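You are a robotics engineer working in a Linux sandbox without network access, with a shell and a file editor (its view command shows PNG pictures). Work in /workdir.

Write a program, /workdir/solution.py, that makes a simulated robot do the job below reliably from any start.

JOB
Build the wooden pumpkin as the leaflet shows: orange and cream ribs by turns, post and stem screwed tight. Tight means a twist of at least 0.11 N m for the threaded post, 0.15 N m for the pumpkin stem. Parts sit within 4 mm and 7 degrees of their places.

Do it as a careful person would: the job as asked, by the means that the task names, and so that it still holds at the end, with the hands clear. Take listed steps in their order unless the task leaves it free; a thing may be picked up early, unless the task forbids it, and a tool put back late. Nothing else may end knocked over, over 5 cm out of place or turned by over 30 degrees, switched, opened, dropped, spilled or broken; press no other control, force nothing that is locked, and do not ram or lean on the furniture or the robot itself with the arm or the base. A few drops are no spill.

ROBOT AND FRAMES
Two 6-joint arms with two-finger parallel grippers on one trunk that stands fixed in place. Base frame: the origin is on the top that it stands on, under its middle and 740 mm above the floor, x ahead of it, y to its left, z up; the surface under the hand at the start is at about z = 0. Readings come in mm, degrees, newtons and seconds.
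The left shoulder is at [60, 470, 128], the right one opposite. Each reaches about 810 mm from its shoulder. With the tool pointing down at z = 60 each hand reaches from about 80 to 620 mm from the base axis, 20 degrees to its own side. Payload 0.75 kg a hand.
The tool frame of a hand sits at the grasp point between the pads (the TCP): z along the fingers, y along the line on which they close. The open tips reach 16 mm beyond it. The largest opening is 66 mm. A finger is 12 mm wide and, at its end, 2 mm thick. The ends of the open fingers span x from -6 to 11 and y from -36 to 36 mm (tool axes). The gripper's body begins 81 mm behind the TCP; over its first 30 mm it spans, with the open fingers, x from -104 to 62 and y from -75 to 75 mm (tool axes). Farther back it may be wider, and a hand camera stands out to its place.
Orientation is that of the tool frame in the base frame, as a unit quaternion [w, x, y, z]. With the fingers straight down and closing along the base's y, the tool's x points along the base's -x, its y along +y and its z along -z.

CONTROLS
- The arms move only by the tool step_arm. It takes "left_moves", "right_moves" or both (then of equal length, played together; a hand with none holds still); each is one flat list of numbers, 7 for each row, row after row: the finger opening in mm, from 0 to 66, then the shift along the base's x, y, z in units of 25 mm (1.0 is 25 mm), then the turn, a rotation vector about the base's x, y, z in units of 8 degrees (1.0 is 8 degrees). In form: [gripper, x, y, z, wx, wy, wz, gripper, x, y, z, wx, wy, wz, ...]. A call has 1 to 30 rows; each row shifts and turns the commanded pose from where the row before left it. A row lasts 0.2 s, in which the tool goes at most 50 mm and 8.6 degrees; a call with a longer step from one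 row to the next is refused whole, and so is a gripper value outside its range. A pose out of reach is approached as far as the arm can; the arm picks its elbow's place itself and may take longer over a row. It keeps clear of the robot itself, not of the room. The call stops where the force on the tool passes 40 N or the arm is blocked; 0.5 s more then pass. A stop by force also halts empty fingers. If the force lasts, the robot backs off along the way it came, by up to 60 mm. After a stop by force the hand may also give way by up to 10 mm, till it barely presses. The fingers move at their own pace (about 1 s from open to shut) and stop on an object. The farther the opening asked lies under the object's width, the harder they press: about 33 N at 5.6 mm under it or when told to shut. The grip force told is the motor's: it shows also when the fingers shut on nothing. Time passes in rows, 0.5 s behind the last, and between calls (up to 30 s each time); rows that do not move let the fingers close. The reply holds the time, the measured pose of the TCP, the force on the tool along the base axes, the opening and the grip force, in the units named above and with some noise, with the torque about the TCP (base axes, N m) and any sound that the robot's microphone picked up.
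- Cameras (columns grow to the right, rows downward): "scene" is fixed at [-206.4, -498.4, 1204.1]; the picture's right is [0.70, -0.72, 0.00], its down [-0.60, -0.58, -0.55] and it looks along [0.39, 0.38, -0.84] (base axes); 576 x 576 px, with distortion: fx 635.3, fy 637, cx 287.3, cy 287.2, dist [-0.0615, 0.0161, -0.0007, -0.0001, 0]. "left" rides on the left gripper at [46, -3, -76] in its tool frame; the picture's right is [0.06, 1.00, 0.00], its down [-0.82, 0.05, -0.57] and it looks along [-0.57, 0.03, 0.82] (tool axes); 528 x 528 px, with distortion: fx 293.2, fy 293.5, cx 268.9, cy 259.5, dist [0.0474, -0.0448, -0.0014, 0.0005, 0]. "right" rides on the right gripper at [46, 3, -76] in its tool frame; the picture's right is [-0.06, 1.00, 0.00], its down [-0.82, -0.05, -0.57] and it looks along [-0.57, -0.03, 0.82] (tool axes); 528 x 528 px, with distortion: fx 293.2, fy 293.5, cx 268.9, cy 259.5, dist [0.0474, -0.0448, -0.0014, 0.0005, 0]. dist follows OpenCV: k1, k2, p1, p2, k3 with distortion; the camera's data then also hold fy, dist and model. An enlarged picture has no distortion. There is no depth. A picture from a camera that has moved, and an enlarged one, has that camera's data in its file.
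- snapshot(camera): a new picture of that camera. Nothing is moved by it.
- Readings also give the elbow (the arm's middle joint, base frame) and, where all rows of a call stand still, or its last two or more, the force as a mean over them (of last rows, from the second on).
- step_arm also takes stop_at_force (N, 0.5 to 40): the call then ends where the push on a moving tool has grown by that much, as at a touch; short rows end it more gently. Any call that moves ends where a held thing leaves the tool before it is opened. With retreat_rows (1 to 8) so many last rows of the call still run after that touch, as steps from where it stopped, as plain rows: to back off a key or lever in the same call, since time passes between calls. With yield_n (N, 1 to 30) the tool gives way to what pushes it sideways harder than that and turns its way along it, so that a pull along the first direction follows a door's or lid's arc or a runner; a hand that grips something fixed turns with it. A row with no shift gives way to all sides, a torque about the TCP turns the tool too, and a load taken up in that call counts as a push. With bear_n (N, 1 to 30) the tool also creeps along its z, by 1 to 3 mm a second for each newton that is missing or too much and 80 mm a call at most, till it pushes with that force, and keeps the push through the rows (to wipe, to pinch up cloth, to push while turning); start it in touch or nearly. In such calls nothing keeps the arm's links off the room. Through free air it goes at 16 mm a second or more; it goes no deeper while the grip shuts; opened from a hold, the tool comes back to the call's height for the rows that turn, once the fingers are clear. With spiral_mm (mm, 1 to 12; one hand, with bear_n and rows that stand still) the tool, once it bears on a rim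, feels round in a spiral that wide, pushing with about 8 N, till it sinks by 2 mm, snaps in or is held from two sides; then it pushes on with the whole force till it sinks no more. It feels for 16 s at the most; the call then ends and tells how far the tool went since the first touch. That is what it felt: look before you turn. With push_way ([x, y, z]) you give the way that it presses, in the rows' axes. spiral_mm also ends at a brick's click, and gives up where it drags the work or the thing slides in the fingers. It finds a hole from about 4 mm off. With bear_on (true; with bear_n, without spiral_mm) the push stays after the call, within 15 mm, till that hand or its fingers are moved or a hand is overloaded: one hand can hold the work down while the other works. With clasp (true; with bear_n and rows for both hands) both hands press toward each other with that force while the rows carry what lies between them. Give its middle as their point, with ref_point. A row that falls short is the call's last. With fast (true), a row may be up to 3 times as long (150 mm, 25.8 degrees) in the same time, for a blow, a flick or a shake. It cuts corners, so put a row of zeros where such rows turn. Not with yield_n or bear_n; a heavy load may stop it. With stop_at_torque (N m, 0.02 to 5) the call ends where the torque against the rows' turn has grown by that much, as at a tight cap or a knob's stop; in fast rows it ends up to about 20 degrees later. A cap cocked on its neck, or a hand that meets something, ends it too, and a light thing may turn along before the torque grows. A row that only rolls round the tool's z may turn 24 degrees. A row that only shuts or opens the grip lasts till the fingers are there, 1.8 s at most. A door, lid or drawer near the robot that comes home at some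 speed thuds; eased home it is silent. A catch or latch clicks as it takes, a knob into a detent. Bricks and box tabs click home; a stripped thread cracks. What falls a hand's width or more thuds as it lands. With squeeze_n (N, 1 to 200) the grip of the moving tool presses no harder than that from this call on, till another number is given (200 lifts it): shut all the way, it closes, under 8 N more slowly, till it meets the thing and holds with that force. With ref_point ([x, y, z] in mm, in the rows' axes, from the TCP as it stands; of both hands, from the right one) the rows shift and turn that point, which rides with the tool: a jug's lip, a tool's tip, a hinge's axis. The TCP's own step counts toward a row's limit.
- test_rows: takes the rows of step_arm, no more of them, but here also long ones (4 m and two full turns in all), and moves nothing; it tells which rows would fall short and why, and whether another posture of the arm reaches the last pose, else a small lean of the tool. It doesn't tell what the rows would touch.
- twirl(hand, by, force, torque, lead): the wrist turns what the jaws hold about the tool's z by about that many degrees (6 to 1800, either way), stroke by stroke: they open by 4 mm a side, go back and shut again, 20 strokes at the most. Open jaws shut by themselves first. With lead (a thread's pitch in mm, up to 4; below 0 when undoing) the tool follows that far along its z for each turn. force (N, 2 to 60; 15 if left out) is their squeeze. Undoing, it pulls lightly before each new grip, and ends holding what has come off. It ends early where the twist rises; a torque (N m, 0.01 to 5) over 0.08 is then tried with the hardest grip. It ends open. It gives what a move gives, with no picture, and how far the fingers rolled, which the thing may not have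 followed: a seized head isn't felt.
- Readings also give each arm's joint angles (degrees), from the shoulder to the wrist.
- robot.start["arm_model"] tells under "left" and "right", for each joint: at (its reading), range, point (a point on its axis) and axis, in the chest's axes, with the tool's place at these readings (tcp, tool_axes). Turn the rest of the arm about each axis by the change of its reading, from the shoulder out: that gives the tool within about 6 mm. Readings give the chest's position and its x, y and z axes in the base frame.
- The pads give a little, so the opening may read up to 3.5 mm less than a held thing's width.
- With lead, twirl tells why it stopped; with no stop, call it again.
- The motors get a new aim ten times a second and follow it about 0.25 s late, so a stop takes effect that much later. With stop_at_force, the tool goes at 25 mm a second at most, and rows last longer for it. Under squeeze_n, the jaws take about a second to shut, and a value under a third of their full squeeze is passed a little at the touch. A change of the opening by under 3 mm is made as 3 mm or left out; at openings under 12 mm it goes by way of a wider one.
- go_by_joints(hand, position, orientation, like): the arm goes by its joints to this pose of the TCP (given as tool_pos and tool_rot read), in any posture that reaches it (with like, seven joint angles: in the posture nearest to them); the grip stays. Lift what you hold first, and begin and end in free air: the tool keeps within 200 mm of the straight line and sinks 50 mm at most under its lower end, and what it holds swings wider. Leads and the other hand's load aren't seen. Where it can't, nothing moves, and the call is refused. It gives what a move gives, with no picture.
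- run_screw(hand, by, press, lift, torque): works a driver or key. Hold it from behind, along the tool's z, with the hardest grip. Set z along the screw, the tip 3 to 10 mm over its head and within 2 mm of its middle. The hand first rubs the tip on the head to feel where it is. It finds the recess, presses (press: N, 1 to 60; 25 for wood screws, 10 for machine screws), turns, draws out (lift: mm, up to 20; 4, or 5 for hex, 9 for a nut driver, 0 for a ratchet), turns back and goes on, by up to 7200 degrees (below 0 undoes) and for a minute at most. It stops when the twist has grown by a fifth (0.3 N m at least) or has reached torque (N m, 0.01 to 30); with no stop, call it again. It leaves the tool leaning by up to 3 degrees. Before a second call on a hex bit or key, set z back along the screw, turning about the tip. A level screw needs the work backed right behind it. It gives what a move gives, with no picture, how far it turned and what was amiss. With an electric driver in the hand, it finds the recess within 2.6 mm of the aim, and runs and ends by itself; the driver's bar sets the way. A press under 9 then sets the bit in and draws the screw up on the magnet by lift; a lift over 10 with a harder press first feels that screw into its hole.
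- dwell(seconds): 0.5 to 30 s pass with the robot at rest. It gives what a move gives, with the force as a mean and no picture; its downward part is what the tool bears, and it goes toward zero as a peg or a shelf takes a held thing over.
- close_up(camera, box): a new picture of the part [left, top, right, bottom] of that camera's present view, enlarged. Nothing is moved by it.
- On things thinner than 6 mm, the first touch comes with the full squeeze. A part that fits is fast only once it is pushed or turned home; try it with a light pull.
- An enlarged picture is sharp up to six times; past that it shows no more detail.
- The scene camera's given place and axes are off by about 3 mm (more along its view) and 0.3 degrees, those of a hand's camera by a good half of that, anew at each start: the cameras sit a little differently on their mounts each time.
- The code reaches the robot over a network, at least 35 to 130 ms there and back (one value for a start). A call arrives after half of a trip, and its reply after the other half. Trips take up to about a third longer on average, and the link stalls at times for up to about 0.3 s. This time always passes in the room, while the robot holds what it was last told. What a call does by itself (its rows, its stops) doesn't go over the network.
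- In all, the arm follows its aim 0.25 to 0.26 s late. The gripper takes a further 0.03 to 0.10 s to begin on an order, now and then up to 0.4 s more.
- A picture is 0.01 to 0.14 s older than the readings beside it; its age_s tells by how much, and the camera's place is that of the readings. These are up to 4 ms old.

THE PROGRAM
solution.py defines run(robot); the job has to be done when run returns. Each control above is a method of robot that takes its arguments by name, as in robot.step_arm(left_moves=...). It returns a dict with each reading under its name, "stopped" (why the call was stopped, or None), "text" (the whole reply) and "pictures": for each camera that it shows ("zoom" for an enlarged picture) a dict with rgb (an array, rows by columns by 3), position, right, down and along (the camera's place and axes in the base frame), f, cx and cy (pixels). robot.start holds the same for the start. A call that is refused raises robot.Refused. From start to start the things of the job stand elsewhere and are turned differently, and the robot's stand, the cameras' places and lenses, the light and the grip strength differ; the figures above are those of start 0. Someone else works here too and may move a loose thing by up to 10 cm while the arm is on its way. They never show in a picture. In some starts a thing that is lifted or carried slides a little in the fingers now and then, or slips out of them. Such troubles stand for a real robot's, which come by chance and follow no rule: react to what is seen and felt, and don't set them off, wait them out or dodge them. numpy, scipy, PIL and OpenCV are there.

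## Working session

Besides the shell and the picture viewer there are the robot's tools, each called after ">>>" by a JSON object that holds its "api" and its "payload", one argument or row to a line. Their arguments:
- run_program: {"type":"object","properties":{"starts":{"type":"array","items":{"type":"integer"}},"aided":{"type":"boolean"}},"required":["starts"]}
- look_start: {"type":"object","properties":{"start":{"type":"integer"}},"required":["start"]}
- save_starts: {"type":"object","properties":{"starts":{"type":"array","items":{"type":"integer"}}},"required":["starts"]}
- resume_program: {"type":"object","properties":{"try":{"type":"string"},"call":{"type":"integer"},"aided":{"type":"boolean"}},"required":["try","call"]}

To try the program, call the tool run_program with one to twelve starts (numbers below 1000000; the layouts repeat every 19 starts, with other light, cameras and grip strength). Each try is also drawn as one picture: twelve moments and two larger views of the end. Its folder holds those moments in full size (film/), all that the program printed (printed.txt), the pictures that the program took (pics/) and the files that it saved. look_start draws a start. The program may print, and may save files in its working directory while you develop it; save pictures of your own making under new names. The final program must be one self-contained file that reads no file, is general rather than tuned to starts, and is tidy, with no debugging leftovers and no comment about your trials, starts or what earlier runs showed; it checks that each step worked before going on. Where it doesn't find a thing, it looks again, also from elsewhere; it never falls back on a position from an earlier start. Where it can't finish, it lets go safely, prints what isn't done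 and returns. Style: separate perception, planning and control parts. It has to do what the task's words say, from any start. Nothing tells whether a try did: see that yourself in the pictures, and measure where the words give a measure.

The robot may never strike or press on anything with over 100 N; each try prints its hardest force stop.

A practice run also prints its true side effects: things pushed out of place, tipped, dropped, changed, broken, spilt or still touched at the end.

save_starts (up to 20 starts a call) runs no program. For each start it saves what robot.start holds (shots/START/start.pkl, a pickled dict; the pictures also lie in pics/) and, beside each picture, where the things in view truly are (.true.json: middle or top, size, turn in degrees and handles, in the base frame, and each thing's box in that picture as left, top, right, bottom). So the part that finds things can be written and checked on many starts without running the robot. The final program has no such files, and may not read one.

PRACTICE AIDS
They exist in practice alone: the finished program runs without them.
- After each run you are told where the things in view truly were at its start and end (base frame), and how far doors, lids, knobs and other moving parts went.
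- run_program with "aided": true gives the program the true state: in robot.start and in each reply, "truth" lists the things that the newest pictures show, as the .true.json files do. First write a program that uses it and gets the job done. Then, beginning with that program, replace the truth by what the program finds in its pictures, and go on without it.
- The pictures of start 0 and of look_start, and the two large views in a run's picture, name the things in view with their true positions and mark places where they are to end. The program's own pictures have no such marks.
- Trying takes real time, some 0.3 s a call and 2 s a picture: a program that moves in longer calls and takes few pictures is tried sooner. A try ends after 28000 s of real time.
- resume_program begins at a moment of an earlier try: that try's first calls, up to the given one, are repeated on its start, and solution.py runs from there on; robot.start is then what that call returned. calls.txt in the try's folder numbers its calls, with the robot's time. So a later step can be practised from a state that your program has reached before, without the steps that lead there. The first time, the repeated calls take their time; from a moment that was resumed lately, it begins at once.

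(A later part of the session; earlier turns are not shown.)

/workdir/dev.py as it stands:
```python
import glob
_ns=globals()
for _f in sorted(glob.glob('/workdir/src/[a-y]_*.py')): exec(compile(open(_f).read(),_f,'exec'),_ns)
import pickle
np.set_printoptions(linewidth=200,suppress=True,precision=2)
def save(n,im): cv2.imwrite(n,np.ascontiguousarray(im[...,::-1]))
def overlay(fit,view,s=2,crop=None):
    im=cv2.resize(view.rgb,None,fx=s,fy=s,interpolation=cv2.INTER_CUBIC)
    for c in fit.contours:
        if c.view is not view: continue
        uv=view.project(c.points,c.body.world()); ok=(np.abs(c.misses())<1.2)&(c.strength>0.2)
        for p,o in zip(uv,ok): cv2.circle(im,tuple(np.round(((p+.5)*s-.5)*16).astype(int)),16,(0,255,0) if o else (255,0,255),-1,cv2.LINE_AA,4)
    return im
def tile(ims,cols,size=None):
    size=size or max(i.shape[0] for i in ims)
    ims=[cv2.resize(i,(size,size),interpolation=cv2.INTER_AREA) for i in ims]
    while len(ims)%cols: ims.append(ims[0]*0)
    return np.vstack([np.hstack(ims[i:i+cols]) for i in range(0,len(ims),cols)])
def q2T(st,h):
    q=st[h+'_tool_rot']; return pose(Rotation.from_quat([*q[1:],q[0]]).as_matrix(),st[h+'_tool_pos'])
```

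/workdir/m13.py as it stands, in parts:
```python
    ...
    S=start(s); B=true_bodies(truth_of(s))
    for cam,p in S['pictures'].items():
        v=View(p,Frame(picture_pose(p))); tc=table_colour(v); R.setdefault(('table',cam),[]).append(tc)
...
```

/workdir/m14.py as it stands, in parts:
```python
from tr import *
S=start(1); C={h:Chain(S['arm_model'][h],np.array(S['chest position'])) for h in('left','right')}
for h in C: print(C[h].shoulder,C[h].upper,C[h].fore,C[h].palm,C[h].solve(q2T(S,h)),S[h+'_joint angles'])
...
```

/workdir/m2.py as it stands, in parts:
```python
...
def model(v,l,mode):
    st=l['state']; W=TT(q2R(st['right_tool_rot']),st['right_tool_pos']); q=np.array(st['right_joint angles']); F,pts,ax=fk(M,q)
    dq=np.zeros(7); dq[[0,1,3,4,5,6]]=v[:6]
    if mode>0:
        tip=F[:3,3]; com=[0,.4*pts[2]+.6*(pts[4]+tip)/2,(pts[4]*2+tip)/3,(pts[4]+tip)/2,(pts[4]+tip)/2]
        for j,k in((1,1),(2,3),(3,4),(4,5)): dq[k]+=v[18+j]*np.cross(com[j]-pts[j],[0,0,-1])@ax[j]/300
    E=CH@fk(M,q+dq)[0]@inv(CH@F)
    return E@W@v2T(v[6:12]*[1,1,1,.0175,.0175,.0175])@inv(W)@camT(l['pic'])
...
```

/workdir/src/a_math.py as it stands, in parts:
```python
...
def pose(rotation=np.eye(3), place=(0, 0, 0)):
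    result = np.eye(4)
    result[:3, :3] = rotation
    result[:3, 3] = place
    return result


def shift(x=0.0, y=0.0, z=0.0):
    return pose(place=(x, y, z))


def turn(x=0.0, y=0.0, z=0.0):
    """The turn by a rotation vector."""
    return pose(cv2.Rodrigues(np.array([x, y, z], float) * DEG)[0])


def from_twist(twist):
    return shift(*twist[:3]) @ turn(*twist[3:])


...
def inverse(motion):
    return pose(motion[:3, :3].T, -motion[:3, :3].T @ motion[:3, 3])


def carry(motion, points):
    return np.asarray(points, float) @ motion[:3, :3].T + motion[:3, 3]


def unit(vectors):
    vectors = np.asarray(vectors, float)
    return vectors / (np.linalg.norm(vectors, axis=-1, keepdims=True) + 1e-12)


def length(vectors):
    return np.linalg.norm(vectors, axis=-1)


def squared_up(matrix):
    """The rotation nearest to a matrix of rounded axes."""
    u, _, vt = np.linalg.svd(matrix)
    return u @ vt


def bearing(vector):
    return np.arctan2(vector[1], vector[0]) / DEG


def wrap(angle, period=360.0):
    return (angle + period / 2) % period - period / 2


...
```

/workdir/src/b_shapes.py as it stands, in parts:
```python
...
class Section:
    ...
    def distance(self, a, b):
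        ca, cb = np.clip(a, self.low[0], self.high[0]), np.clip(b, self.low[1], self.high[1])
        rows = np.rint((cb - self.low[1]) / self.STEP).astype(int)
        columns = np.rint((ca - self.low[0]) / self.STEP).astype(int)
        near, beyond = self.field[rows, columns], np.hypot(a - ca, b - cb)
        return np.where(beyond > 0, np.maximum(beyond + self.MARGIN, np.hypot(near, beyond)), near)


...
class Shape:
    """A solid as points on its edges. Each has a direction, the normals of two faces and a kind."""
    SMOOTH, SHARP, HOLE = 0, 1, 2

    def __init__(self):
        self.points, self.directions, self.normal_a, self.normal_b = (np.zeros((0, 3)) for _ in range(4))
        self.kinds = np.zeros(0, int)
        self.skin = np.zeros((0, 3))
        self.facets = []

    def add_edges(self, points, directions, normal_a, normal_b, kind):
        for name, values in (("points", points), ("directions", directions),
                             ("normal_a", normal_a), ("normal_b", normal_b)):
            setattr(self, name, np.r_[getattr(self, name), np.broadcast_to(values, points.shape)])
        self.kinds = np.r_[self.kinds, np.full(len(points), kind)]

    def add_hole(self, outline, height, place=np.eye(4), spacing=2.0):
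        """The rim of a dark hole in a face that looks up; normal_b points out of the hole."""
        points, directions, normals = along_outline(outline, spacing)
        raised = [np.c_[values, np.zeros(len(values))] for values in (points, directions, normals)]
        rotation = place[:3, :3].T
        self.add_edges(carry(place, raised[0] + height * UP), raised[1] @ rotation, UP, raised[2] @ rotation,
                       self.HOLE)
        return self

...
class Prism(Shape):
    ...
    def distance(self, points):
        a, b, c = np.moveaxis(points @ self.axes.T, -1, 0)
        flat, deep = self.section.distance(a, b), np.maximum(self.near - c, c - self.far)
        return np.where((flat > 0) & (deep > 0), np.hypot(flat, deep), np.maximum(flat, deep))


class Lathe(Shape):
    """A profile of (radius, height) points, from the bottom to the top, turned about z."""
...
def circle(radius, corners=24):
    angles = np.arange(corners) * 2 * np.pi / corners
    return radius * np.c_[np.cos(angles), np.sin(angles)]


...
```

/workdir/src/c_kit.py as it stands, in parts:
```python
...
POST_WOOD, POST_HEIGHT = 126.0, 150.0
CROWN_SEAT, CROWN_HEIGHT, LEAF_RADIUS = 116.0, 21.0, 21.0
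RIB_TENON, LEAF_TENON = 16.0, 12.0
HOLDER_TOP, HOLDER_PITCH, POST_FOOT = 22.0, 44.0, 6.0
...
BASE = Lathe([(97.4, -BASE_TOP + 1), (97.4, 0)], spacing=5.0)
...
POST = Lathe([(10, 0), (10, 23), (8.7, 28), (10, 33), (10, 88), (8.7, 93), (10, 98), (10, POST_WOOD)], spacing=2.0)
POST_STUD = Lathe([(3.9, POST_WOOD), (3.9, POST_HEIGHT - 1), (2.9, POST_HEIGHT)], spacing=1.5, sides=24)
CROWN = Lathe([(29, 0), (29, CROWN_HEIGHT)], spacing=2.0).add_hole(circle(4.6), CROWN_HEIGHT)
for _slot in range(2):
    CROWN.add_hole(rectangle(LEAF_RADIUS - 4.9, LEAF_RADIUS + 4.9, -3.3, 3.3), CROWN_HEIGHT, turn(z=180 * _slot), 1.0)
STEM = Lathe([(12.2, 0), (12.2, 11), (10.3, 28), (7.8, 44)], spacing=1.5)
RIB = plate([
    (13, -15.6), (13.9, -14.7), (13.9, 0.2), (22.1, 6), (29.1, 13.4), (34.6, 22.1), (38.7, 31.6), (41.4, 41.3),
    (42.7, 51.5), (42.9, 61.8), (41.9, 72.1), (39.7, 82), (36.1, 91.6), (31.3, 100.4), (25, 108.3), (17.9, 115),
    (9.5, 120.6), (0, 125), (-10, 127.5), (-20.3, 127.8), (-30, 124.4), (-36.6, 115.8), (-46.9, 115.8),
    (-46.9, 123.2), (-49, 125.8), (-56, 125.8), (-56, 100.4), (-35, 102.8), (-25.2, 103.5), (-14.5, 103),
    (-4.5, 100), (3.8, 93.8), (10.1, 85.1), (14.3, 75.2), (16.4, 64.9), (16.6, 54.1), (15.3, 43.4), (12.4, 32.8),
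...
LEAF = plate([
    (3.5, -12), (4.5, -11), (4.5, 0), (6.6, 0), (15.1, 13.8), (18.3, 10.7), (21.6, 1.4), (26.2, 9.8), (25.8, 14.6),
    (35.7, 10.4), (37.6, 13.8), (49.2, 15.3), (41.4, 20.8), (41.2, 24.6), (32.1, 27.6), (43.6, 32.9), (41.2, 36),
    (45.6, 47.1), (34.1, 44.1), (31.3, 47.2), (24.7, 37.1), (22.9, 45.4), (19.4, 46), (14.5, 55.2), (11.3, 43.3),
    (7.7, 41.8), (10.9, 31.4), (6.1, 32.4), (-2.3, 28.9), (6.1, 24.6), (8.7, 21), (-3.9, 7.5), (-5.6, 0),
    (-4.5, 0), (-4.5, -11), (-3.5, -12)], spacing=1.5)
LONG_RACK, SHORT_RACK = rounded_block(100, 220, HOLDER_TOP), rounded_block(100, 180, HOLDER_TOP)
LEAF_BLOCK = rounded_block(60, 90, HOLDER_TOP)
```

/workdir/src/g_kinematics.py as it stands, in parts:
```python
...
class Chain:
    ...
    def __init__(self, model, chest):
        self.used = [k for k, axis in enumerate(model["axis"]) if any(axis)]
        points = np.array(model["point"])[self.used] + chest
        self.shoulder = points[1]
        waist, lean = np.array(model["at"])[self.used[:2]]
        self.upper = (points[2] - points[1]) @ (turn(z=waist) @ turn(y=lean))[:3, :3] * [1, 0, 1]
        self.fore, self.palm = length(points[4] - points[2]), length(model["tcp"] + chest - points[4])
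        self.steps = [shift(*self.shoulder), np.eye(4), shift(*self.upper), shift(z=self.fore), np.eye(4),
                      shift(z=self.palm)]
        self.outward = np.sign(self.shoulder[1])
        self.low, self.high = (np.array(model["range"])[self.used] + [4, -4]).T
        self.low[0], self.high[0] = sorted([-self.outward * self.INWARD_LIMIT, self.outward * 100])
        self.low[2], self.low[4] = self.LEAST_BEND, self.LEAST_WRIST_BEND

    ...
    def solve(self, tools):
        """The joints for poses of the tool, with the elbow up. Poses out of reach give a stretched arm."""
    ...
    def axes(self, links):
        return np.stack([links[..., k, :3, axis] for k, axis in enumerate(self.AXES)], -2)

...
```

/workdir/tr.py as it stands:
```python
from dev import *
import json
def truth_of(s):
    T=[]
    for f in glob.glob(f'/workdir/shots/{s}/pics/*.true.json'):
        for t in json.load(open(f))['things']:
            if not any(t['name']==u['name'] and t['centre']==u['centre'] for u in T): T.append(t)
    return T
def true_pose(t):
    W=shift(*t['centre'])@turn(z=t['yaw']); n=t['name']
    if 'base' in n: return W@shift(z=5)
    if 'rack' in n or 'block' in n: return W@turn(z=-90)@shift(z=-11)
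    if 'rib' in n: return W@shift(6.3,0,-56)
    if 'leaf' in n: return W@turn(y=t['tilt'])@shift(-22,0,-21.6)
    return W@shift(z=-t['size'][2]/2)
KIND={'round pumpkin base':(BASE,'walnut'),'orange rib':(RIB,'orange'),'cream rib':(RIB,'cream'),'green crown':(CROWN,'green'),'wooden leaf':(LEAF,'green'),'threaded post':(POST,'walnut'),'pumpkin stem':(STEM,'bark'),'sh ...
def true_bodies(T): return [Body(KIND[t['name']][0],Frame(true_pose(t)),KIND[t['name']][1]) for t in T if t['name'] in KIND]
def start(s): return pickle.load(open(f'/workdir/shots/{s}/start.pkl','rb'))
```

```bash
cd /workdir; mkdir -p old; cp -r src old/src1; python - <<'EOF'
s=open('src/g_kinematics.py').read()
s=s.replace('''        self.used = [k for k, axis in enumerate(model["axis"]) if any(axis)]
        points = np.array(model["point"])[self.used] + chest
        self.shoulder = points[1]
        waist, lean = np.array(model["at"])[self.used[:2]]
''','''        used = [k for k, axis in enumerate(model["axis"]) if any(axis)]
        points = np.array(model["point"])[used] + chest
        self.shoulder = points[1]
        waist, lean = bearing(points[4] - points[1]), model["at"][1]
''').replace('[self.used] + [4, -4]','[used] + [4, -4]')
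open('src/g_kinematics.py','w').write(s)
s=open('src/b_shapes.py').read()
s=s.replace('''    SMOOTH, SHARP, HOLE = 0, 1, 2
''','''    SMOOTH, SHARP, HOLE, OPENING = range(4)
''').replace('''    def add_hole(self, outline, height, place=np.eye(4), spacing=2.0):
        """The rim of a dark hole in a face that looks up; normal_b points out of the hole."""''','''    def add_hole(self, outline, height, place=np.eye(4), spacing=2.0, kind=HOLE):
        """The rim of a dark hole, or of an opening that light may show through, in a face that looks up."""''').replace('''normals)]
        rotation = place[:3, :3].T
        self.add_edges(carry(place, raised[0] + height * UP), raised[1] @ rotation, UP, raised[2] @ rotation,
                       self.HOLE)''','''normals)]
        rotation = place[:3, :3].T
        self.add_edges(carry(place, raised[0] + height * UP), raised[1] @ rotation, UP, raised[2] @ rotation, kind)''')
open('src/b_shapes.py','w').write(s)
s=open('src/c_kit.py').read()
s=s.replace('''CROWN = Lathe([(29, 0), (29, CROWN_HEIGHT)], spacing=2.0).add_hole(circle(4.6), CROWN_HEIGHT)''','''CROWN = Lathe([(29, 0), (29, CROWN_HEIGHT)], spacing=2.0).add_hole(circle(4.6), CROWN_HEIGHT, kind=Shape.OPENING)''').replace('''CROWN_HEIGHT, turn(z=180 * _slot), 1.0)''','''CROWN_HEIGHT,
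                   turn(z=180 * _slot), spacing=1.0, kind=Shape.OPENING)''')
open('src/c_kit.py','w').write(s)
EOF
cat > src/d_vision.py <<'EOF'
# =====================================================================================
# Perception: pictures, and fitting shapes to their edges
# =====================================================================================

class Frame:
    """A pose that rides on a parent frame."""

    def __init__(self, local, parent=None):
        self.local, self.parent = local, parent

    def world(self):
        return self.local if self.parent is None else self.parent.world() @ self.local

    def put(self, place):
        self.local = place if self.parent is None else inverse(self.parent.world()) @ place

    def attach(self, parent):
        place, self.parent = self.world(), parent
        self.put(place)

    def chain(self):
        return [self] + ([] if self.parent is None else self.parent.chain())


class Body:
    """A shape of one material on a frame."""

    def __init__(self, shape, frame, material=None):
        self.shape, self.frame, self.material = shape, frame, material

    def world(self):
        return self.frame.world()


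def picture_pose(picture):
    return pose(squared_up(np.c_[picture["right"], picture["down"], picture["along"]]), picture["position"])


def sample(image, pixels):
    """Values of an image at pixels given as rows by columns by 2."""
    pixels = np.asarray(pixels, np.float32)
    return cv2.remap(image, pixels[..., 0], pixels[..., 1], cv2.INTER_LINEAR, borderMode=cv2.BORDER_REPLICATE)


class View:
    """One picture, its lens, and the frame of the camera that took it."""
    GREY = np.array([0.13, -0.06])
    COLOURS = {"table": (0, 0, 0), "paper": (0.35, 0.14, -0.09), "pine": (0, 0.31, -0.36), "cream": (0, 0.25, -0.29),
               "walnut": (-0.35, 0.41, -0.35), "bark": (-0.5, 0.34, -0.42), "orange": (-0.4, 0.69, -0.71),
               "green": (-0.45, 0.03, -0.49)}

    def __init__(self, picture, frame, table_colour=None):
        self.rgb, self.frame = picture["rgb"], frame
        self.size = np.array(self.rgb.shape[1::-1])
        self.focal = np.array([picture["f"], picture.get("fy", picture["f"])], float)
        self.centre = np.array([picture["cx"], picture["cy"]], float)
        self.distortion = np.array(picture.get("dist", np.zeros(5)), float)
        logs = np.log(cv2.GaussianBlur(self.rgb.astype(np.float32), (0, 0), 0.6) + 10)
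        red, green, blue = np.moveaxis(logs, -1, 0)
        self.features = np.dstack([0.35 * red + 0.5 * green + 0.15 * blue, red - green, blue - green])
        self.table_colour = self._find_table_colour() if table_colour is None else table_colour
        self.masks = {}

    def _find_table_colour(self):
        """Lightness, redness and blueness of the table top, against which all colours are judged."""
        pixels = self.project(np.mgrid[60:560:10, -560:560:10, 0:1].reshape(3, -1).T)
        colours = sample(self.features, pixels[self.contains(pixels)][None])[0]
        coolness = colours[:, 2] - colours[:, 1]
        return np.median(colours[coolness >= np.percentile(coolness, 90) - 0.08], 0)

    def mask(self, material):
        """How much each pixel looks like this material, or like one of these, from 0 to 1."""
        if isinstance(material, tuple):
            return np.max([self.mask(one) for one in material], 0)
        if material not in self.masks:
            colour = np.array(self.COLOURS[material])
            hue, depth = unit(colour[1:] - self.GREY), length(colour[1:] - self.GREY)
            scales = np.array([[1 / 0.45, 0, 0], [0, *hue / (0.025 + 0.17 * depth)],
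                               [0, *hue[::-1] * [-1, 1] / (0.027 + 0.05 * depth)]], np.float32)
            apart = (((self.features - (self.table_colour + colour).astype(np.float32)) @ scales.T) ** 2).sum(-1)
            self.masks[material] = 1 / (1 + (apart / 5) ** 3)
        return self.masks[material]

    def eye(self):
        return self.frame.world()[:3, 3]

    def project(self, points, own=np.eye(4)):
        """The pixels of points given in the pose `own`."""
        seen = carry(inverse(self.frame.world()) @ own, points)
        flat = np.clip(seen[..., :2] / np.maximum(seen[..., 2:], 1e-3), -20, 20)
        if self.distortion.any():
            k1, k2, p1, p2, _ = self.distortion
            x, y = flat[..., 0], flat[..., 1]
            r2 = np.minimum(x * x + y * y, 1.7)
            flat = flat * (1 + r2 * (k1 + k2 * r2))[..., None] + np.stack(
                [2 * p1 * x * y + p2 * (r2 + 2 * x * x), p1 * (r2 + 2 * y * y) + 2 * p2 * x * y], -1)
        return flat * self.focal + self.centre

    def contains(self, pixels, border=3):
        return ((pixels >= border) & (pixels <= self.size - 1 - border)).all(-1)

    def scale(self, point):
        """Pixels to the millimetre at a point."""
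        return self.focal[0] / max(carry(inverse(self.frame.world()), point)[2], 1.0)

    def covered(self, bodies=(), balls=()):
        """Which pixels show one of these bodies or balls (x, y, z, radius)."""
        result = np.zeros(self.rgb.shape[:2], np.uint8)
        ahead = inverse(self.frame.world())
        for body in bodies:
            if carry(ahead @ body.world(), body.shape.middle)[2] > body.shape.radius / 2:
                for facet in itertools.chain(*(self.project(group, body.world()) for group in body.shape.facets)):
                    cv2.fillPoly(result, [np.round(facet).astype(np.int32)], 1)
        for *middle, radius in balls:
            if carry(ahead, middle)[2] > 1.2 * radius:
                cv2.circle(result, np.round(self.project(middle)).astype(int), round(radius * self.scale(middle)), 1, -1)
        return result > 0


class Blockers:
    """The bodies, and the balls (x, y, z, radius) of the arms, that may stand in a camera's way."""

    def __init__(self, bodies=(), balls=np.zeros((0, 4))):
        self.bodies, self.balls = bodies, balls

    def hide(self, points, eye, owner=None, margin=1.0):
        balls = self.balls[length(self.balls[:, :3] - eye) > self.balls[:, 3] + 4]
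        middles, rays = balls[:, :3] - eye, points - eye
        along = np.clip(unit(rays) @ middles.T, 0, length(rays)[:, None])
        apart = (middles ** 2).sum(1) + along * (along - 2 * unit(rays) @ middles.T)
        result = (apart < (balls[:, 3] + margin) ** 2).any(1)
        for body in self.bodies:
            shape, into = body.shape, inverse(body.world())
            grow = -0.6 if body is owner else margin
            starts = carry(into, points)
            ways = carry(into, eye) - starts
            ways = np.where(np.abs(ways) < 1e-6, 1e-6, ways)
            one, other = (shape.low - grow - starts) / ways, (shape.high + grow - starts) / ways
            enter = np.maximum(np.minimum(one, other).max(1), (0 if body is owner else 4 * margin) / length(ways))
            leave = np.minimum(np.maximum(one, other).min(1), 1)
            crossing = np.flatnonzero((enter < leave) & ~result)
            if len(crossing):
                steps = enter[crossing, None] + (leave - enter)[crossing, None] * np.linspace(0.02, 0.98, 24)
                inside = shape.distance(starts[crossing, None] + steps[..., None] * ways[crossing, None]) < grow
                result[crossing] = inside.any(1)
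        return result


def edges_seen(shape, eye):
    """The edge points that face an eye, given in the shape's frame; the ways out across them; the outer ones."""
    toward = unit(eye - shape.points)
    facing_a, facing_b = (shape.normal_a * toward).sum(1), (shape.normal_b * toward).sum(1)
    rim = shape.kinds >= Shape.HOLE
    outer = ~rim & ((facing_a > 0) != (facing_b > 0))
    crease = (shape.kinds == Shape.SHARP) & (np.minimum(facing_a, facing_b) > 0.2)
    index = np.flatnonzero((outer | crease | (rim & (facing_a > 0.15)))
                           & (np.abs((shape.directions * toward).sum(1)) < 0.97))
    outward = shape.normal_b[index] + shape.normal_a[index] * ~rim[index, None]
    across = unit(np.cross(shape.directions[index], toward[index]))
    return index, across * np.where((across * outward).sum(1) < 0, -1, 1)[:, None], outer[index]


class Contour:
    """The edge points of a body that one view should show, and where the picture has them."""
    STEP = 0.5

    def __init__(self, body, view, blockers):
        self.body, self.view = body, view
        shape, own = body.shape, body.world()
        index, across, outer = edges_seen(shape, carry(inverse(own), view.eye()))
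        lifted = shape.points[index] + 1.5 * (shape.kinds[index, None] >= Shape.HOLE) * UP
        shown = view.contains(view.project(shape.points[index], own))
        shown[shown] = ~blockers.hide(carry(own, lifted[shown]), view.eye(), owner=body)
        self.index, self.across, self.outer = index[shown], across[shown], outer[shown]
        self.points, self.directions = shape.points[self.index], shape.directions[self.index]
        self.dark, self.rim = shape.kinds[self.index] == Shape.HOLE, shape.kinds[self.index] >= Shape.HOLE

    def match(self, reach):
        """Look across each edge point, `reach` pixels to either side, for the edge in the picture."""
        view, own = self.view, self.body.world()
        pixels = view.project(self.points, own)
        ways = unit(view.project(self.points + 0.2 * self.directions, own) - pixels)
        normals = np.c_[ways[:, 1], -ways[:, 0]]
        normals *= np.sign(((view.project(self.points + 0.2 * self.across, own) - pixels) * normals).sum(1))[:, None]
        offsets = np.arange(-np.ceil(reach) - 2.5, np.ceil(reach) + 2.6, self.STEP)
        lines = pixels[:, None] + offsets[:, None] * normals[:, None]
        profile = sum(sample(view.features, lines + side * ways[:, None]) for side in (-1.2, 0, 1.2)) / 3
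        step = profile[:, 7:-3] - profile[:, 3:-7]
        contrast = np.where(self.dark[:, None], np.maximum(step[..., 0], 0), length(step * [1.0, 2.5, 1.5]))
        score = contrast / (contrast + 0.15)
        if self.body.material:
            likeness = sample(view.mask(self.body.material), lines)
            inside, outside = likeness[:, 1:-9], likeness[:, 9:-1]
            score *= np.where(self.rim[:, None], 0.4 + 0.6 * outside,
                              (0.3 + 0.7 * inside) * np.where(self.outer[:, None], 1 - 0.3 * outside, 0.7))
        offsets = offsets[5:-5]
        peak = np.zeros(contrast.shape, bool)
        peak[:, 1:-1] = (contrast[:, 1:-1] >= contrast[:, :-2]) & (contrast[:, 1:-1] > contrast[:, 2:])
        score *= peak & (contrast > 0.05)
        rows, best = np.arange(len(pixels)), np.argmax(score * np.exp(-0.7 * (offsets / reach) ** 2), 1)
        left, middle, right = (contrast[rows, np.clip(best + k, 0, len(offsets) - 1)] for k in (-1, 0, 1))
        nudge = np.clip(0.5 * (left - right) / np.minimum(left - 2 * middle + right, -1e-6), -0.5, 0.5)
        self.normals, self.strength = normals, score[rows, best]
        self.found = pixels + normals * (offsets[best] + self.STEP * nudge)[:, None]

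    def misses(self):
        return ((self.found - self.view.project(self.points, self.body.world())) * self.normals).sum(1)

    def hits(self):
        tolerance = max(1.3, 0.4 * self.view.scale(carry(self.body.world(), self.body.shape.middle)))
        return (np.abs(self.misses()) < tolerance) & (self.strength > 0.12)

    def slopes(self, frames):
        """How the edge points move across their edges, in pixels, as each of the frames shifts and turns."""
        camera, places = self.view.frame.world(), carry(self.body.world(), self.points)
        seen = carry(inverse(camera), places)
        scaled = self.normals * self.view.focal / seen[:, 2:]
        pull = np.c_[scaled, -(scaled * seen[:, :2]).sum(1) / seen[:, 2]] @ camera[:3, :3].T
        result = np.zeros((len(places), len(frames), 6))
        for k, frame in enumerate(frames):
            sign = (frame in self.body.frame.chain()) - (frame in self.view.frame.chain())
            if sign:
                own = frame.world()
                result[:, k] = sign * TWIST_UNITS * np.c_[pull @ own[:3, :3],
                                                          np.cross(places - own[:3, 3], pull) @ own[:3, :3]]
        return result.reshape(len(places), -1)


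class Fit:
    """Moves frames till the bodies' edges lie on the edges in all the views.

    `slacks` tells for each frame that may move how far off it may be, in mm and degrees of its own axes.
    `reach` is how many pixels off the edges may be at first.
    """

    def __init__(self, views, bodies, slacks, blockers, reach=6.0):
        self.frames, self.starts = list(slacks), [frame.local for frame in slacks]
        self.changes = np.zeros((len(slacks), 6))
        self.prior = 1 / np.maximum(np.concatenate(list(slacks.values())), 1e-3) ** 2
        reaches = [2.0, 2.0]
        while reaches[0] < reach:
            reaches.insert(0, 1.4 * reaches[0])
        for count, reach in enumerate(reaches):
            if count % 3 == 0:
                contours = [Contour(body, view, blockers) for view in views for body in bodies]
                self.contours = [contour for contour in contours if len(contour.points)]
            for contour in self.contours:
                contour.match(reach)
            for limit in (1.5 * reach, reach, 0.7 * reach):
                self._improve(limit)

    def _improve(self, limit):
        matrix, vector = np.diag(self.prior), -self.prior * self.changes.ravel()
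        for contour in self.contours:
            misses, slopes = contour.misses(), contour.slopes(self.frames)
            weights = 2 * contour.strength * np.maximum(1 - (misses / limit) ** 2, 0) ** 2 / max(1.0, limit / 2) ** 2
            matrix += slopes.T @ (weights[:, None] * slopes)
            vector += slopes.T @ (weights * misses)
        self.information = matrix
        self.changes += np.linalg.solve(matrix, vector).reshape(-1, 6)
        for frame, start, change in zip(self.frames, self.starts, self.changes):
            frame.local = start @ from_twist(change)

    def undo(self):
        for frame, start in zip(self.frames, self.starts):
            frame.local = start

    def support(self, body, view=None, rims=False):
        """The share of a body's outline, or of its holes' rims, that lies on an edge; few points count less."""
        hits = np.concatenate([np.zeros(8)] + [c.hits()[c.rim if rims else c.outer] for c in self.contours
                                               if c.body is body and view in (None, c.view)])
        return hits.mean()


EOF
cat > src/e_search.py <<'EOF'
# =====================================================================================
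# Perception: searching a picture for a thing by its colour and outline
# =====================================================================================

def thinned(values, most):
    return values[np.linspace(0, len(values) - 1, min(most, len(values))).astype(int)]


class Search:
    """Rates poses of a frame by whether its bodies' colours show inside their outlines and not just outside."""

    def __init__(self, view, frame, bodies, unseen=None, taken=None):
        """`unseen` marks the pixels that an arm may cover, `taken` those that other things account for."""
        self.view, self.bodies = view, bodies
        self.offsets = [inverse(frame.world()) @ body.world() for body in bodies]
        self.unseen = np.zeros(view.rgb.shape[:2], np.float32) if unseen is None else unseen.astype(np.float32)
        self.masks = {body.material: view.mask(body.material) * (1 if taken is None else ~taken) for body in bodies}

    def rate(self, places, blur):
        """Scores, up to 1, for poses that all look much the same from the camera; `blur` is their spacing."""
        view, typical, scores, weights = self.view, places[len(places) // 2], [], []
        for body, offset in zip(self.bodies, self.offsets):
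            shape, own = body.shape, typical @ offset
            index, across, outer = edges_seen(shape, carry(inverse(own), view.eye()))
            edge, across = thinned(shape.points[index[outer]], 40), thinned(across[outer], 40)
            margin = max(blur, 1.5 / view.scale(carry(own, shape.middle)))
            inside = np.r_[edge - min(margin, (shape.high - shape.low).min() / 2) * across, thinned(shape.skin, 20)]
            points = carry(offset, np.r_[inside, edge + 1.3 * margin * across])
            pixels = view.project(points @ np.swapaxes(places[:, :3, :3], 1, 2) + places[:, None, :3, 3])
            likeness = sample(self.masks[body.material], pixels)
            counts = view.contains(pixels, 0) * np.maximum(1 - sample(self.unseen, pixels), likeness)
            means = [(likeness * counts)[:, part].sum(1) / (0.75 * counts[:, part].sum(1) + 0.25 * count)
                     for part, count in ((slice(len(inside)), len(inside)), (slice(len(inside), None), len(edge) + 1))]
            scores.append(means[0] * (1 - means[1]))
            weights.append(np.sqrt(shape.radius))
        return np.average(scores, 0, weights)

    def on_ground(self, rests, spots, step):
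        """The best score and pose among the poses `rests` moved to the `spots`, which lie `step` apart."""
        view, best = self.view, (0.0, rests[0])
        body, offset = self.bodies[0], self.offsets[0]
        middle = carry(rests[0] @ offset, body.shape.middle)
        width = int(np.clip(1.2 * body.shape.radius * view.scale(spots.mean(0)), 3, 99))
        pixels = view.project(spots + middle * UP)
        likely = sample(cv2.blur(self.masks[body.material], (width, width)), pixels[None])[0] > 0.05
        spots = spots[likely & view.contains(pixels, -width)]
        tiles = np.round(spots[:, :2] / (0.3 * view.eye()[2]))
        for tile in np.unique(tiles, axis=0):
            near = spots[(tiles == tile).all(1)]
            for rest in rests:
                places = np.repeat(rest[None], len(near), 0)
                places[:, :3, 3] += near
                scores = self.rate(places, 0.6 * step)
                best = max(best, (scores.max(), places[scores.argmax()]), key=lambda pair: pair[0])
        return best

    def polish(self, place, steps, pivot=np.eye(4), rounds=3):
        """Improve a pose by ever smaller `steps` along and about the axes of `pivot`, a pose in its own frame."""
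        steps = np.array(steps, float)
        twists = np.array(list(itertools.product(*((-1, 0, 1) if step else (0,) for step in steps))))
        for _ in range(rounds):
            moves = np.array([pivot @ from_twist(twist * steps) @ inverse(pivot) for twist in twists])
            for _ in range(4):
                scores = self.rate(place @ moves, 0.7 * steps[:3].max())
                if scores.max() <= scores[len(moves) // 2]:
                    break
                place = place @ moves[scores.argmax()]
            steps /= 2
        return scores.max(), place


def ground_spots(middle, half_sizes, step):
    xs, ys = (np.arange(-(half // step), half // step + 1) * step + at for at, half in zip(middle, half_sizes))
    return np.stack(np.broadcast_arrays(xs[:, None], ys, 0.0), -1).reshape(-1, 3)


def slot_bearing(view, place, radius, height, count):
    """The turn about z that puts the x axis of `place` on one of `count` evenly spread holes."""
    angles = np.arange(0, 360, 1.0)
    ring = np.c_[np.cos(angles * DEG), np.sin(angles * DEG), 0 * angles]
    pixels = view.project(np.array([ring * radius * part + height * UP for part in (0.88, 1, 1.12)]), place)
    colours = sample(view.features, pixels)
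    around = np.median([np.roll(colours, by, 1) for by in np.linspace(-2, 2, 9) * 300 // radius], 0)
    odd = np.minimum(length(colours - around), 0.6) * view.contains(pixels)
    folded = odd.mean(0).reshape(count, -1).mean(0)
    return float(np.argmax(sum(np.roll(folded, by) for by in range(-int(160 / radius), int(160 / radius) + 1))))


def find_leaflet(view):
    """The outline of all the ground that the leaflet covers in this view, if it shows."""
    step = 5.0
    spots = ground_spots((550, 0), (200, 500), step)
    pixels = view.project(spots)
    paper = (sample(view.mask("paper"), pixels[None])[0] > 0.5) & view.contains(pixels)
    paper = paper.reshape(len(np.unique(spots[:, 0])), -1).astype(np.uint8)
    count, labels, sizes, _ = cv2.connectedComponentsWithStats(cv2.morphologyEx(paper, cv2.MORPH_OPEN, np.ones((4, 4))))
    large = [k for k in range(1, count) if sizes[k, cv2.CC_STAT_AREA] * step ** 2 > 3000]
    if not large:
        return None
    return cv2.convexHull(spots[np.isin(labels, large).ravel(), :2].astype(np.float32))[:, 0].astype(float)


EOF
sed -i 's/    around = np.median(\[np.roll(colours, by, 1) for by in np.linspace(-2, 2, 9) \* 300 \/\/ radius\], 0)/    around = np.median([np.roll(colours, round(by \/ radius), 1) for by in np.linspace(-700, 700, 9)], 0)/' src/e_search.py
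cat > m15.py <<'EOF'
from tr import *
import time,sys
ims=[]
for s in range(19):
    p=start(s)['pictures']['scene']; v=View(p,Frame(picture_pose(p))); T=true_bodies(truth_of(s)); t0=time.time(); known=[]; out=''
    def holder(shape,kids):
        f=Frame(np.eye(4)); return f,[Body(shape,f,'pine')]+[Body(sh,Frame(shift(0,y,z),f),m) for sh,m,y,z in kids]
    def single(shape,m):
        f=Frame(np.eye(4)); return f,[Body(shape,f,m)]
    R=('orange','cream')
    for name,(f,B),z,ys,step in(('base',single(BASE,'walnut'),24,[0],10),('long',holder(LONG_RACK,[(RIB,R,y,22) for y in(-88,-44,0,44)]+[(POST,'walnut',88,6)]),0,range(0,360,12),12),('short',holder(SHORT_RACK,[(RIB,R,y,22) for y in(-66,-22,22,66)]),0,range(0,360,12),12),('block',holder(LEAF_BLOCK,[(LEAF,'green',y,22) for y in(-22,22)]),0,range(0,360,20),10),('crown',single(CROWN,'green'),0,[0],7),('stem',single(STEM,'bark'),0,[0],4)):
        S=Search(v,f,B,taken=v.covered(known)); sc,P=S.on_ground([shift(z=z)@turn(z=y) for y in ys],ground_spots((340,0),(300,520),step),step)
        sc,P=S.polish(P,[step/2,step/2,0,0,0,6 if len(ys)>1 else 0]); f.put(P); known+=B
        if name=='base': P=P@turn(z=slot_bearing(v,P,70,0,8))
        tb=[b for b in T if b.shape is B[0].shape]
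        e=(length(tb[0].world()[:2,3]-P[:2,3]),wrap(bearing(P[:,0])-bearing(tb[0].world()[:,0]),45 if name=='base' else 360)*(name not in('crown','stem'))) if tb else (np.nan,np.nan)
        out+=f' | {name} {sc:.2f} {e[0]:4.0f} {e[1]:4.0f}'
    print(f'{s:2d}',out,f'{time.time()-t0:.1f}s')
    im=v.rgb.copy(); c=v.covered(known).astype(np.uint8); im[(c-cv2.erode(c,np.ones((3,3))))>0]=(255,0,255)
    H=find_leaflet(v)
    if H is not None: cv2.polylines(im,[v.project(np.c_[H,0*H[:,0]]).astype(np.int32)],True,(255,0,0))
    ims.append(im)
save('v/a.png',tile(ims,5,400))
EOF
python m15.py
```

```text
Traceback (most recent call last):
  File "/workdir/m15.py", line 12, in <module>
    S=Search(v,f,B,taken=v.covered(known)); sc,P=S.on_ground([shift(z=z)@turn(z=y) for y in ys],ground_spots((340,0),(300,520),step),step)
                                                 ~~~~~~~~~~~^^^^^^^^^^^^^^^^^^^^^^^^^^^^^^^^^^^^^^^^^^^^^^^^^^^^^^^^^^^^^^^^^^^^^^^^^^^^^^
  File "/workdir/src/e_search.py", line 45, in on_ground
    likely = sample(cv2.blur(self.masks[body.material], (width, width)), pixels[None])[0] > 0.05
             ~~~~~~^^^^^^^^^^^^^^^^^^^^^^^^^^^^^^^^^^^^^^^^^^^^^^^^^^^^^^^^^^^^^^^^^^^
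  File "/workdir/src/d_vision.py", line 42, in sample
    return cv2.remap(image, pixels[..., 0], pixels[..., 1], cv2.INTER_LINEAR, borderMode=cv2.BORDER_REPLICATE)
           ~~~~~~~~~^^^^^^^^^^^^^^^^^^^^^^^^^^^^^^^^^^^^^^^^^^^^^^^^^^^^^^^^^^^^^^^^^^^^^^^^^^^^^^^^^^^^^^^^^^
cv2.error: OpenCV(4.12.0) /io/opencv/modules/imgproc/src/imgwarp.cpp:1713: error: (-215:Assertion failed) dst.cols < SHRT_MAX && dst.rows < SHRT_MAX && src.cols < SHRT_MAX && src.rows < SHRT_MAX in function 'remap'
```

```bash
cd /workdir; python - <<'EOF'
s=open('src/d_vision.py').read()
a=s.index('def sample('); b=s.index('class View:')
s=s[:a]+'''def sample(image, pixels):
    """The values of an image at any array of pixels."""
    count = pixels.size // 2
    grid = np.zeros((count // 64 + 1, 64, 2), np.float32)
    grid.reshape(-1, 2)[:count] = pixels.reshape(-1, 2)
    values = cv2.remap(image, grid, None, cv2.INTER_LINEAR, borderMode=cv2.BORDER_REPLICATE)
    return values.reshape(-1, *image.shape[2:])[:count].reshape(pixels.shape[:-1] + image.shape[2:])


'''+s[b:]
s=s.replace("sample(self.features, pixels[self.contains(pixels)][None])[0]","sample(self.features, pixels[self.contains(pixels)])")
open('src/d_vision.py','w').write(s)
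s=open('src/e_search.py').read()
s=s.replace("pixels[None])[0]","pixels)")
open('src/e_search.py','w').write(s)
EOF
python m15.py
```

```text
 0  | base 0.77   14    0 | long 0.46   13    1 | short 0.54   11   -1 | block 0.68  nan  nan | crown 0.73   13    0 | stem 0.92   11   -0 4.8s
 1  | base 0.96    8   -1 | long 0.34  102  174 | short 0.34    5   -0 | block 0.56  nan  nan | crown 0.71    9    0 | stem 0.91    6   -0 5.6s
 2  | base 0.90    1   -1 | long 0.49    3   -0 | short 0.40   49    0 | block 0.61  nan  nan | crown 0.82    1    0 | stem 0.96    2   -0 6.0s
 3  | base 0.94    2    0 | long 0.49    3   -0 | short 0.60    2   -1 | block 0.54  nan  nan | crown 0.79    2    0 | stem 0.93    3   -0 5.9s
 4  | base 0.91    3    0 | long 0.41  591   28 | short 0.40  625  -27 | block 0.70  nan  nan | crown 0.68    6    0 | stem 0.89    3   -0 6.0s
 5  | base 0.71    1   -1 | long 0.38    3   -1 | short 0.51    2    0 | block 0.58  nan  nan | crown 0.67    1    0 | stem 0.57  480   -0 4.6s
 6  | base 0.57    6    0 | long 0.35   11    2 | short 0.52  nan  nan | block 0.66    5    1 | crown 0.09  463    0 | stem 0.94    4   -0 4.0s
 7  | base 0.93    7    0 | long 0.46  nan  nan | short 0.45    5   -0 | block 0.60    7    2 | crown 0.73    7    0 | stem 0.89    6   -0 5.0s
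 8  | base 0.93    5    0 | long 0.47  nan  nan | short 0.45    5   -0 | block 0.70    6    2 | crown 0.67    6    0 | stem 0.85    4   -0 4.9s
 9  | base 0.89   10   -1 | long 0.55    6   -0 | short 0.27  nan  nan | block 0.55   13   -5 | crown 0.72   11    0 | stem 0.88   11   -0 5.4s
10  | base 0.95   13    0 | long 0.46   10   -0 | short 0.45  nan  nan | block 0.56   16   -3 | crown 0.77   11    0 | stem 0.92   15   -0 6.1s
11  | base 0.93    5    0 | long 0.41  637    6 | short 0.42  nan  nan | block 0.60    7    3 | crown 0.68    8    0 | stem 0.92    6   -0 5.3s
12  | base 0.95    8    0 | long 0.49  663  -33 | short 0.37  619   33 | block 0.55  nan  nan | crown 0.76    6    0 | stem 0.95    9   -0 6.2s
13  | base 0.83    2   -1 | long 0.54    3    0 | short 0.55    4    0 | block 0.45  nan  nan | crown 0.75    3    0 | stem 0.93    5   -0 6.3s
14  | base 0.96    6    0 | long 0.49  642   36 | short 0.47  591  -35 | block 0.51  nan  nan | crown 0.81    6    0 | stem 0.90    8   -0 5.6s
15  | base 0.61    5    0 | long 0.39   10   -1 | short 0.41    8   -1 | block 0.23    9    6 | crown 0.80    6    0 | stem 0.63    6   -0 4.8s
16  | base 0.40   10    1 | long 0.43  nan  nan | short 0.40    9    0 | block 0.45    9    2 | crown 0.60   10    0 | stem 0.72    9   -0 4.5s
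17  | base 0.83    5    0 | long 0.42  nan  nan | short 0.40   33  180 | block 0.64    3    2 | crown 0.65    9    0 | stem 0.93    5   -0 3.7s
18  | base 0.93    9    0 | long 0.50   11    0 | short 0.43    8   -1 | block 0.59  nan  nan | crown 0.74   10    0 | stem 0.91    8   -0 4.8s
```

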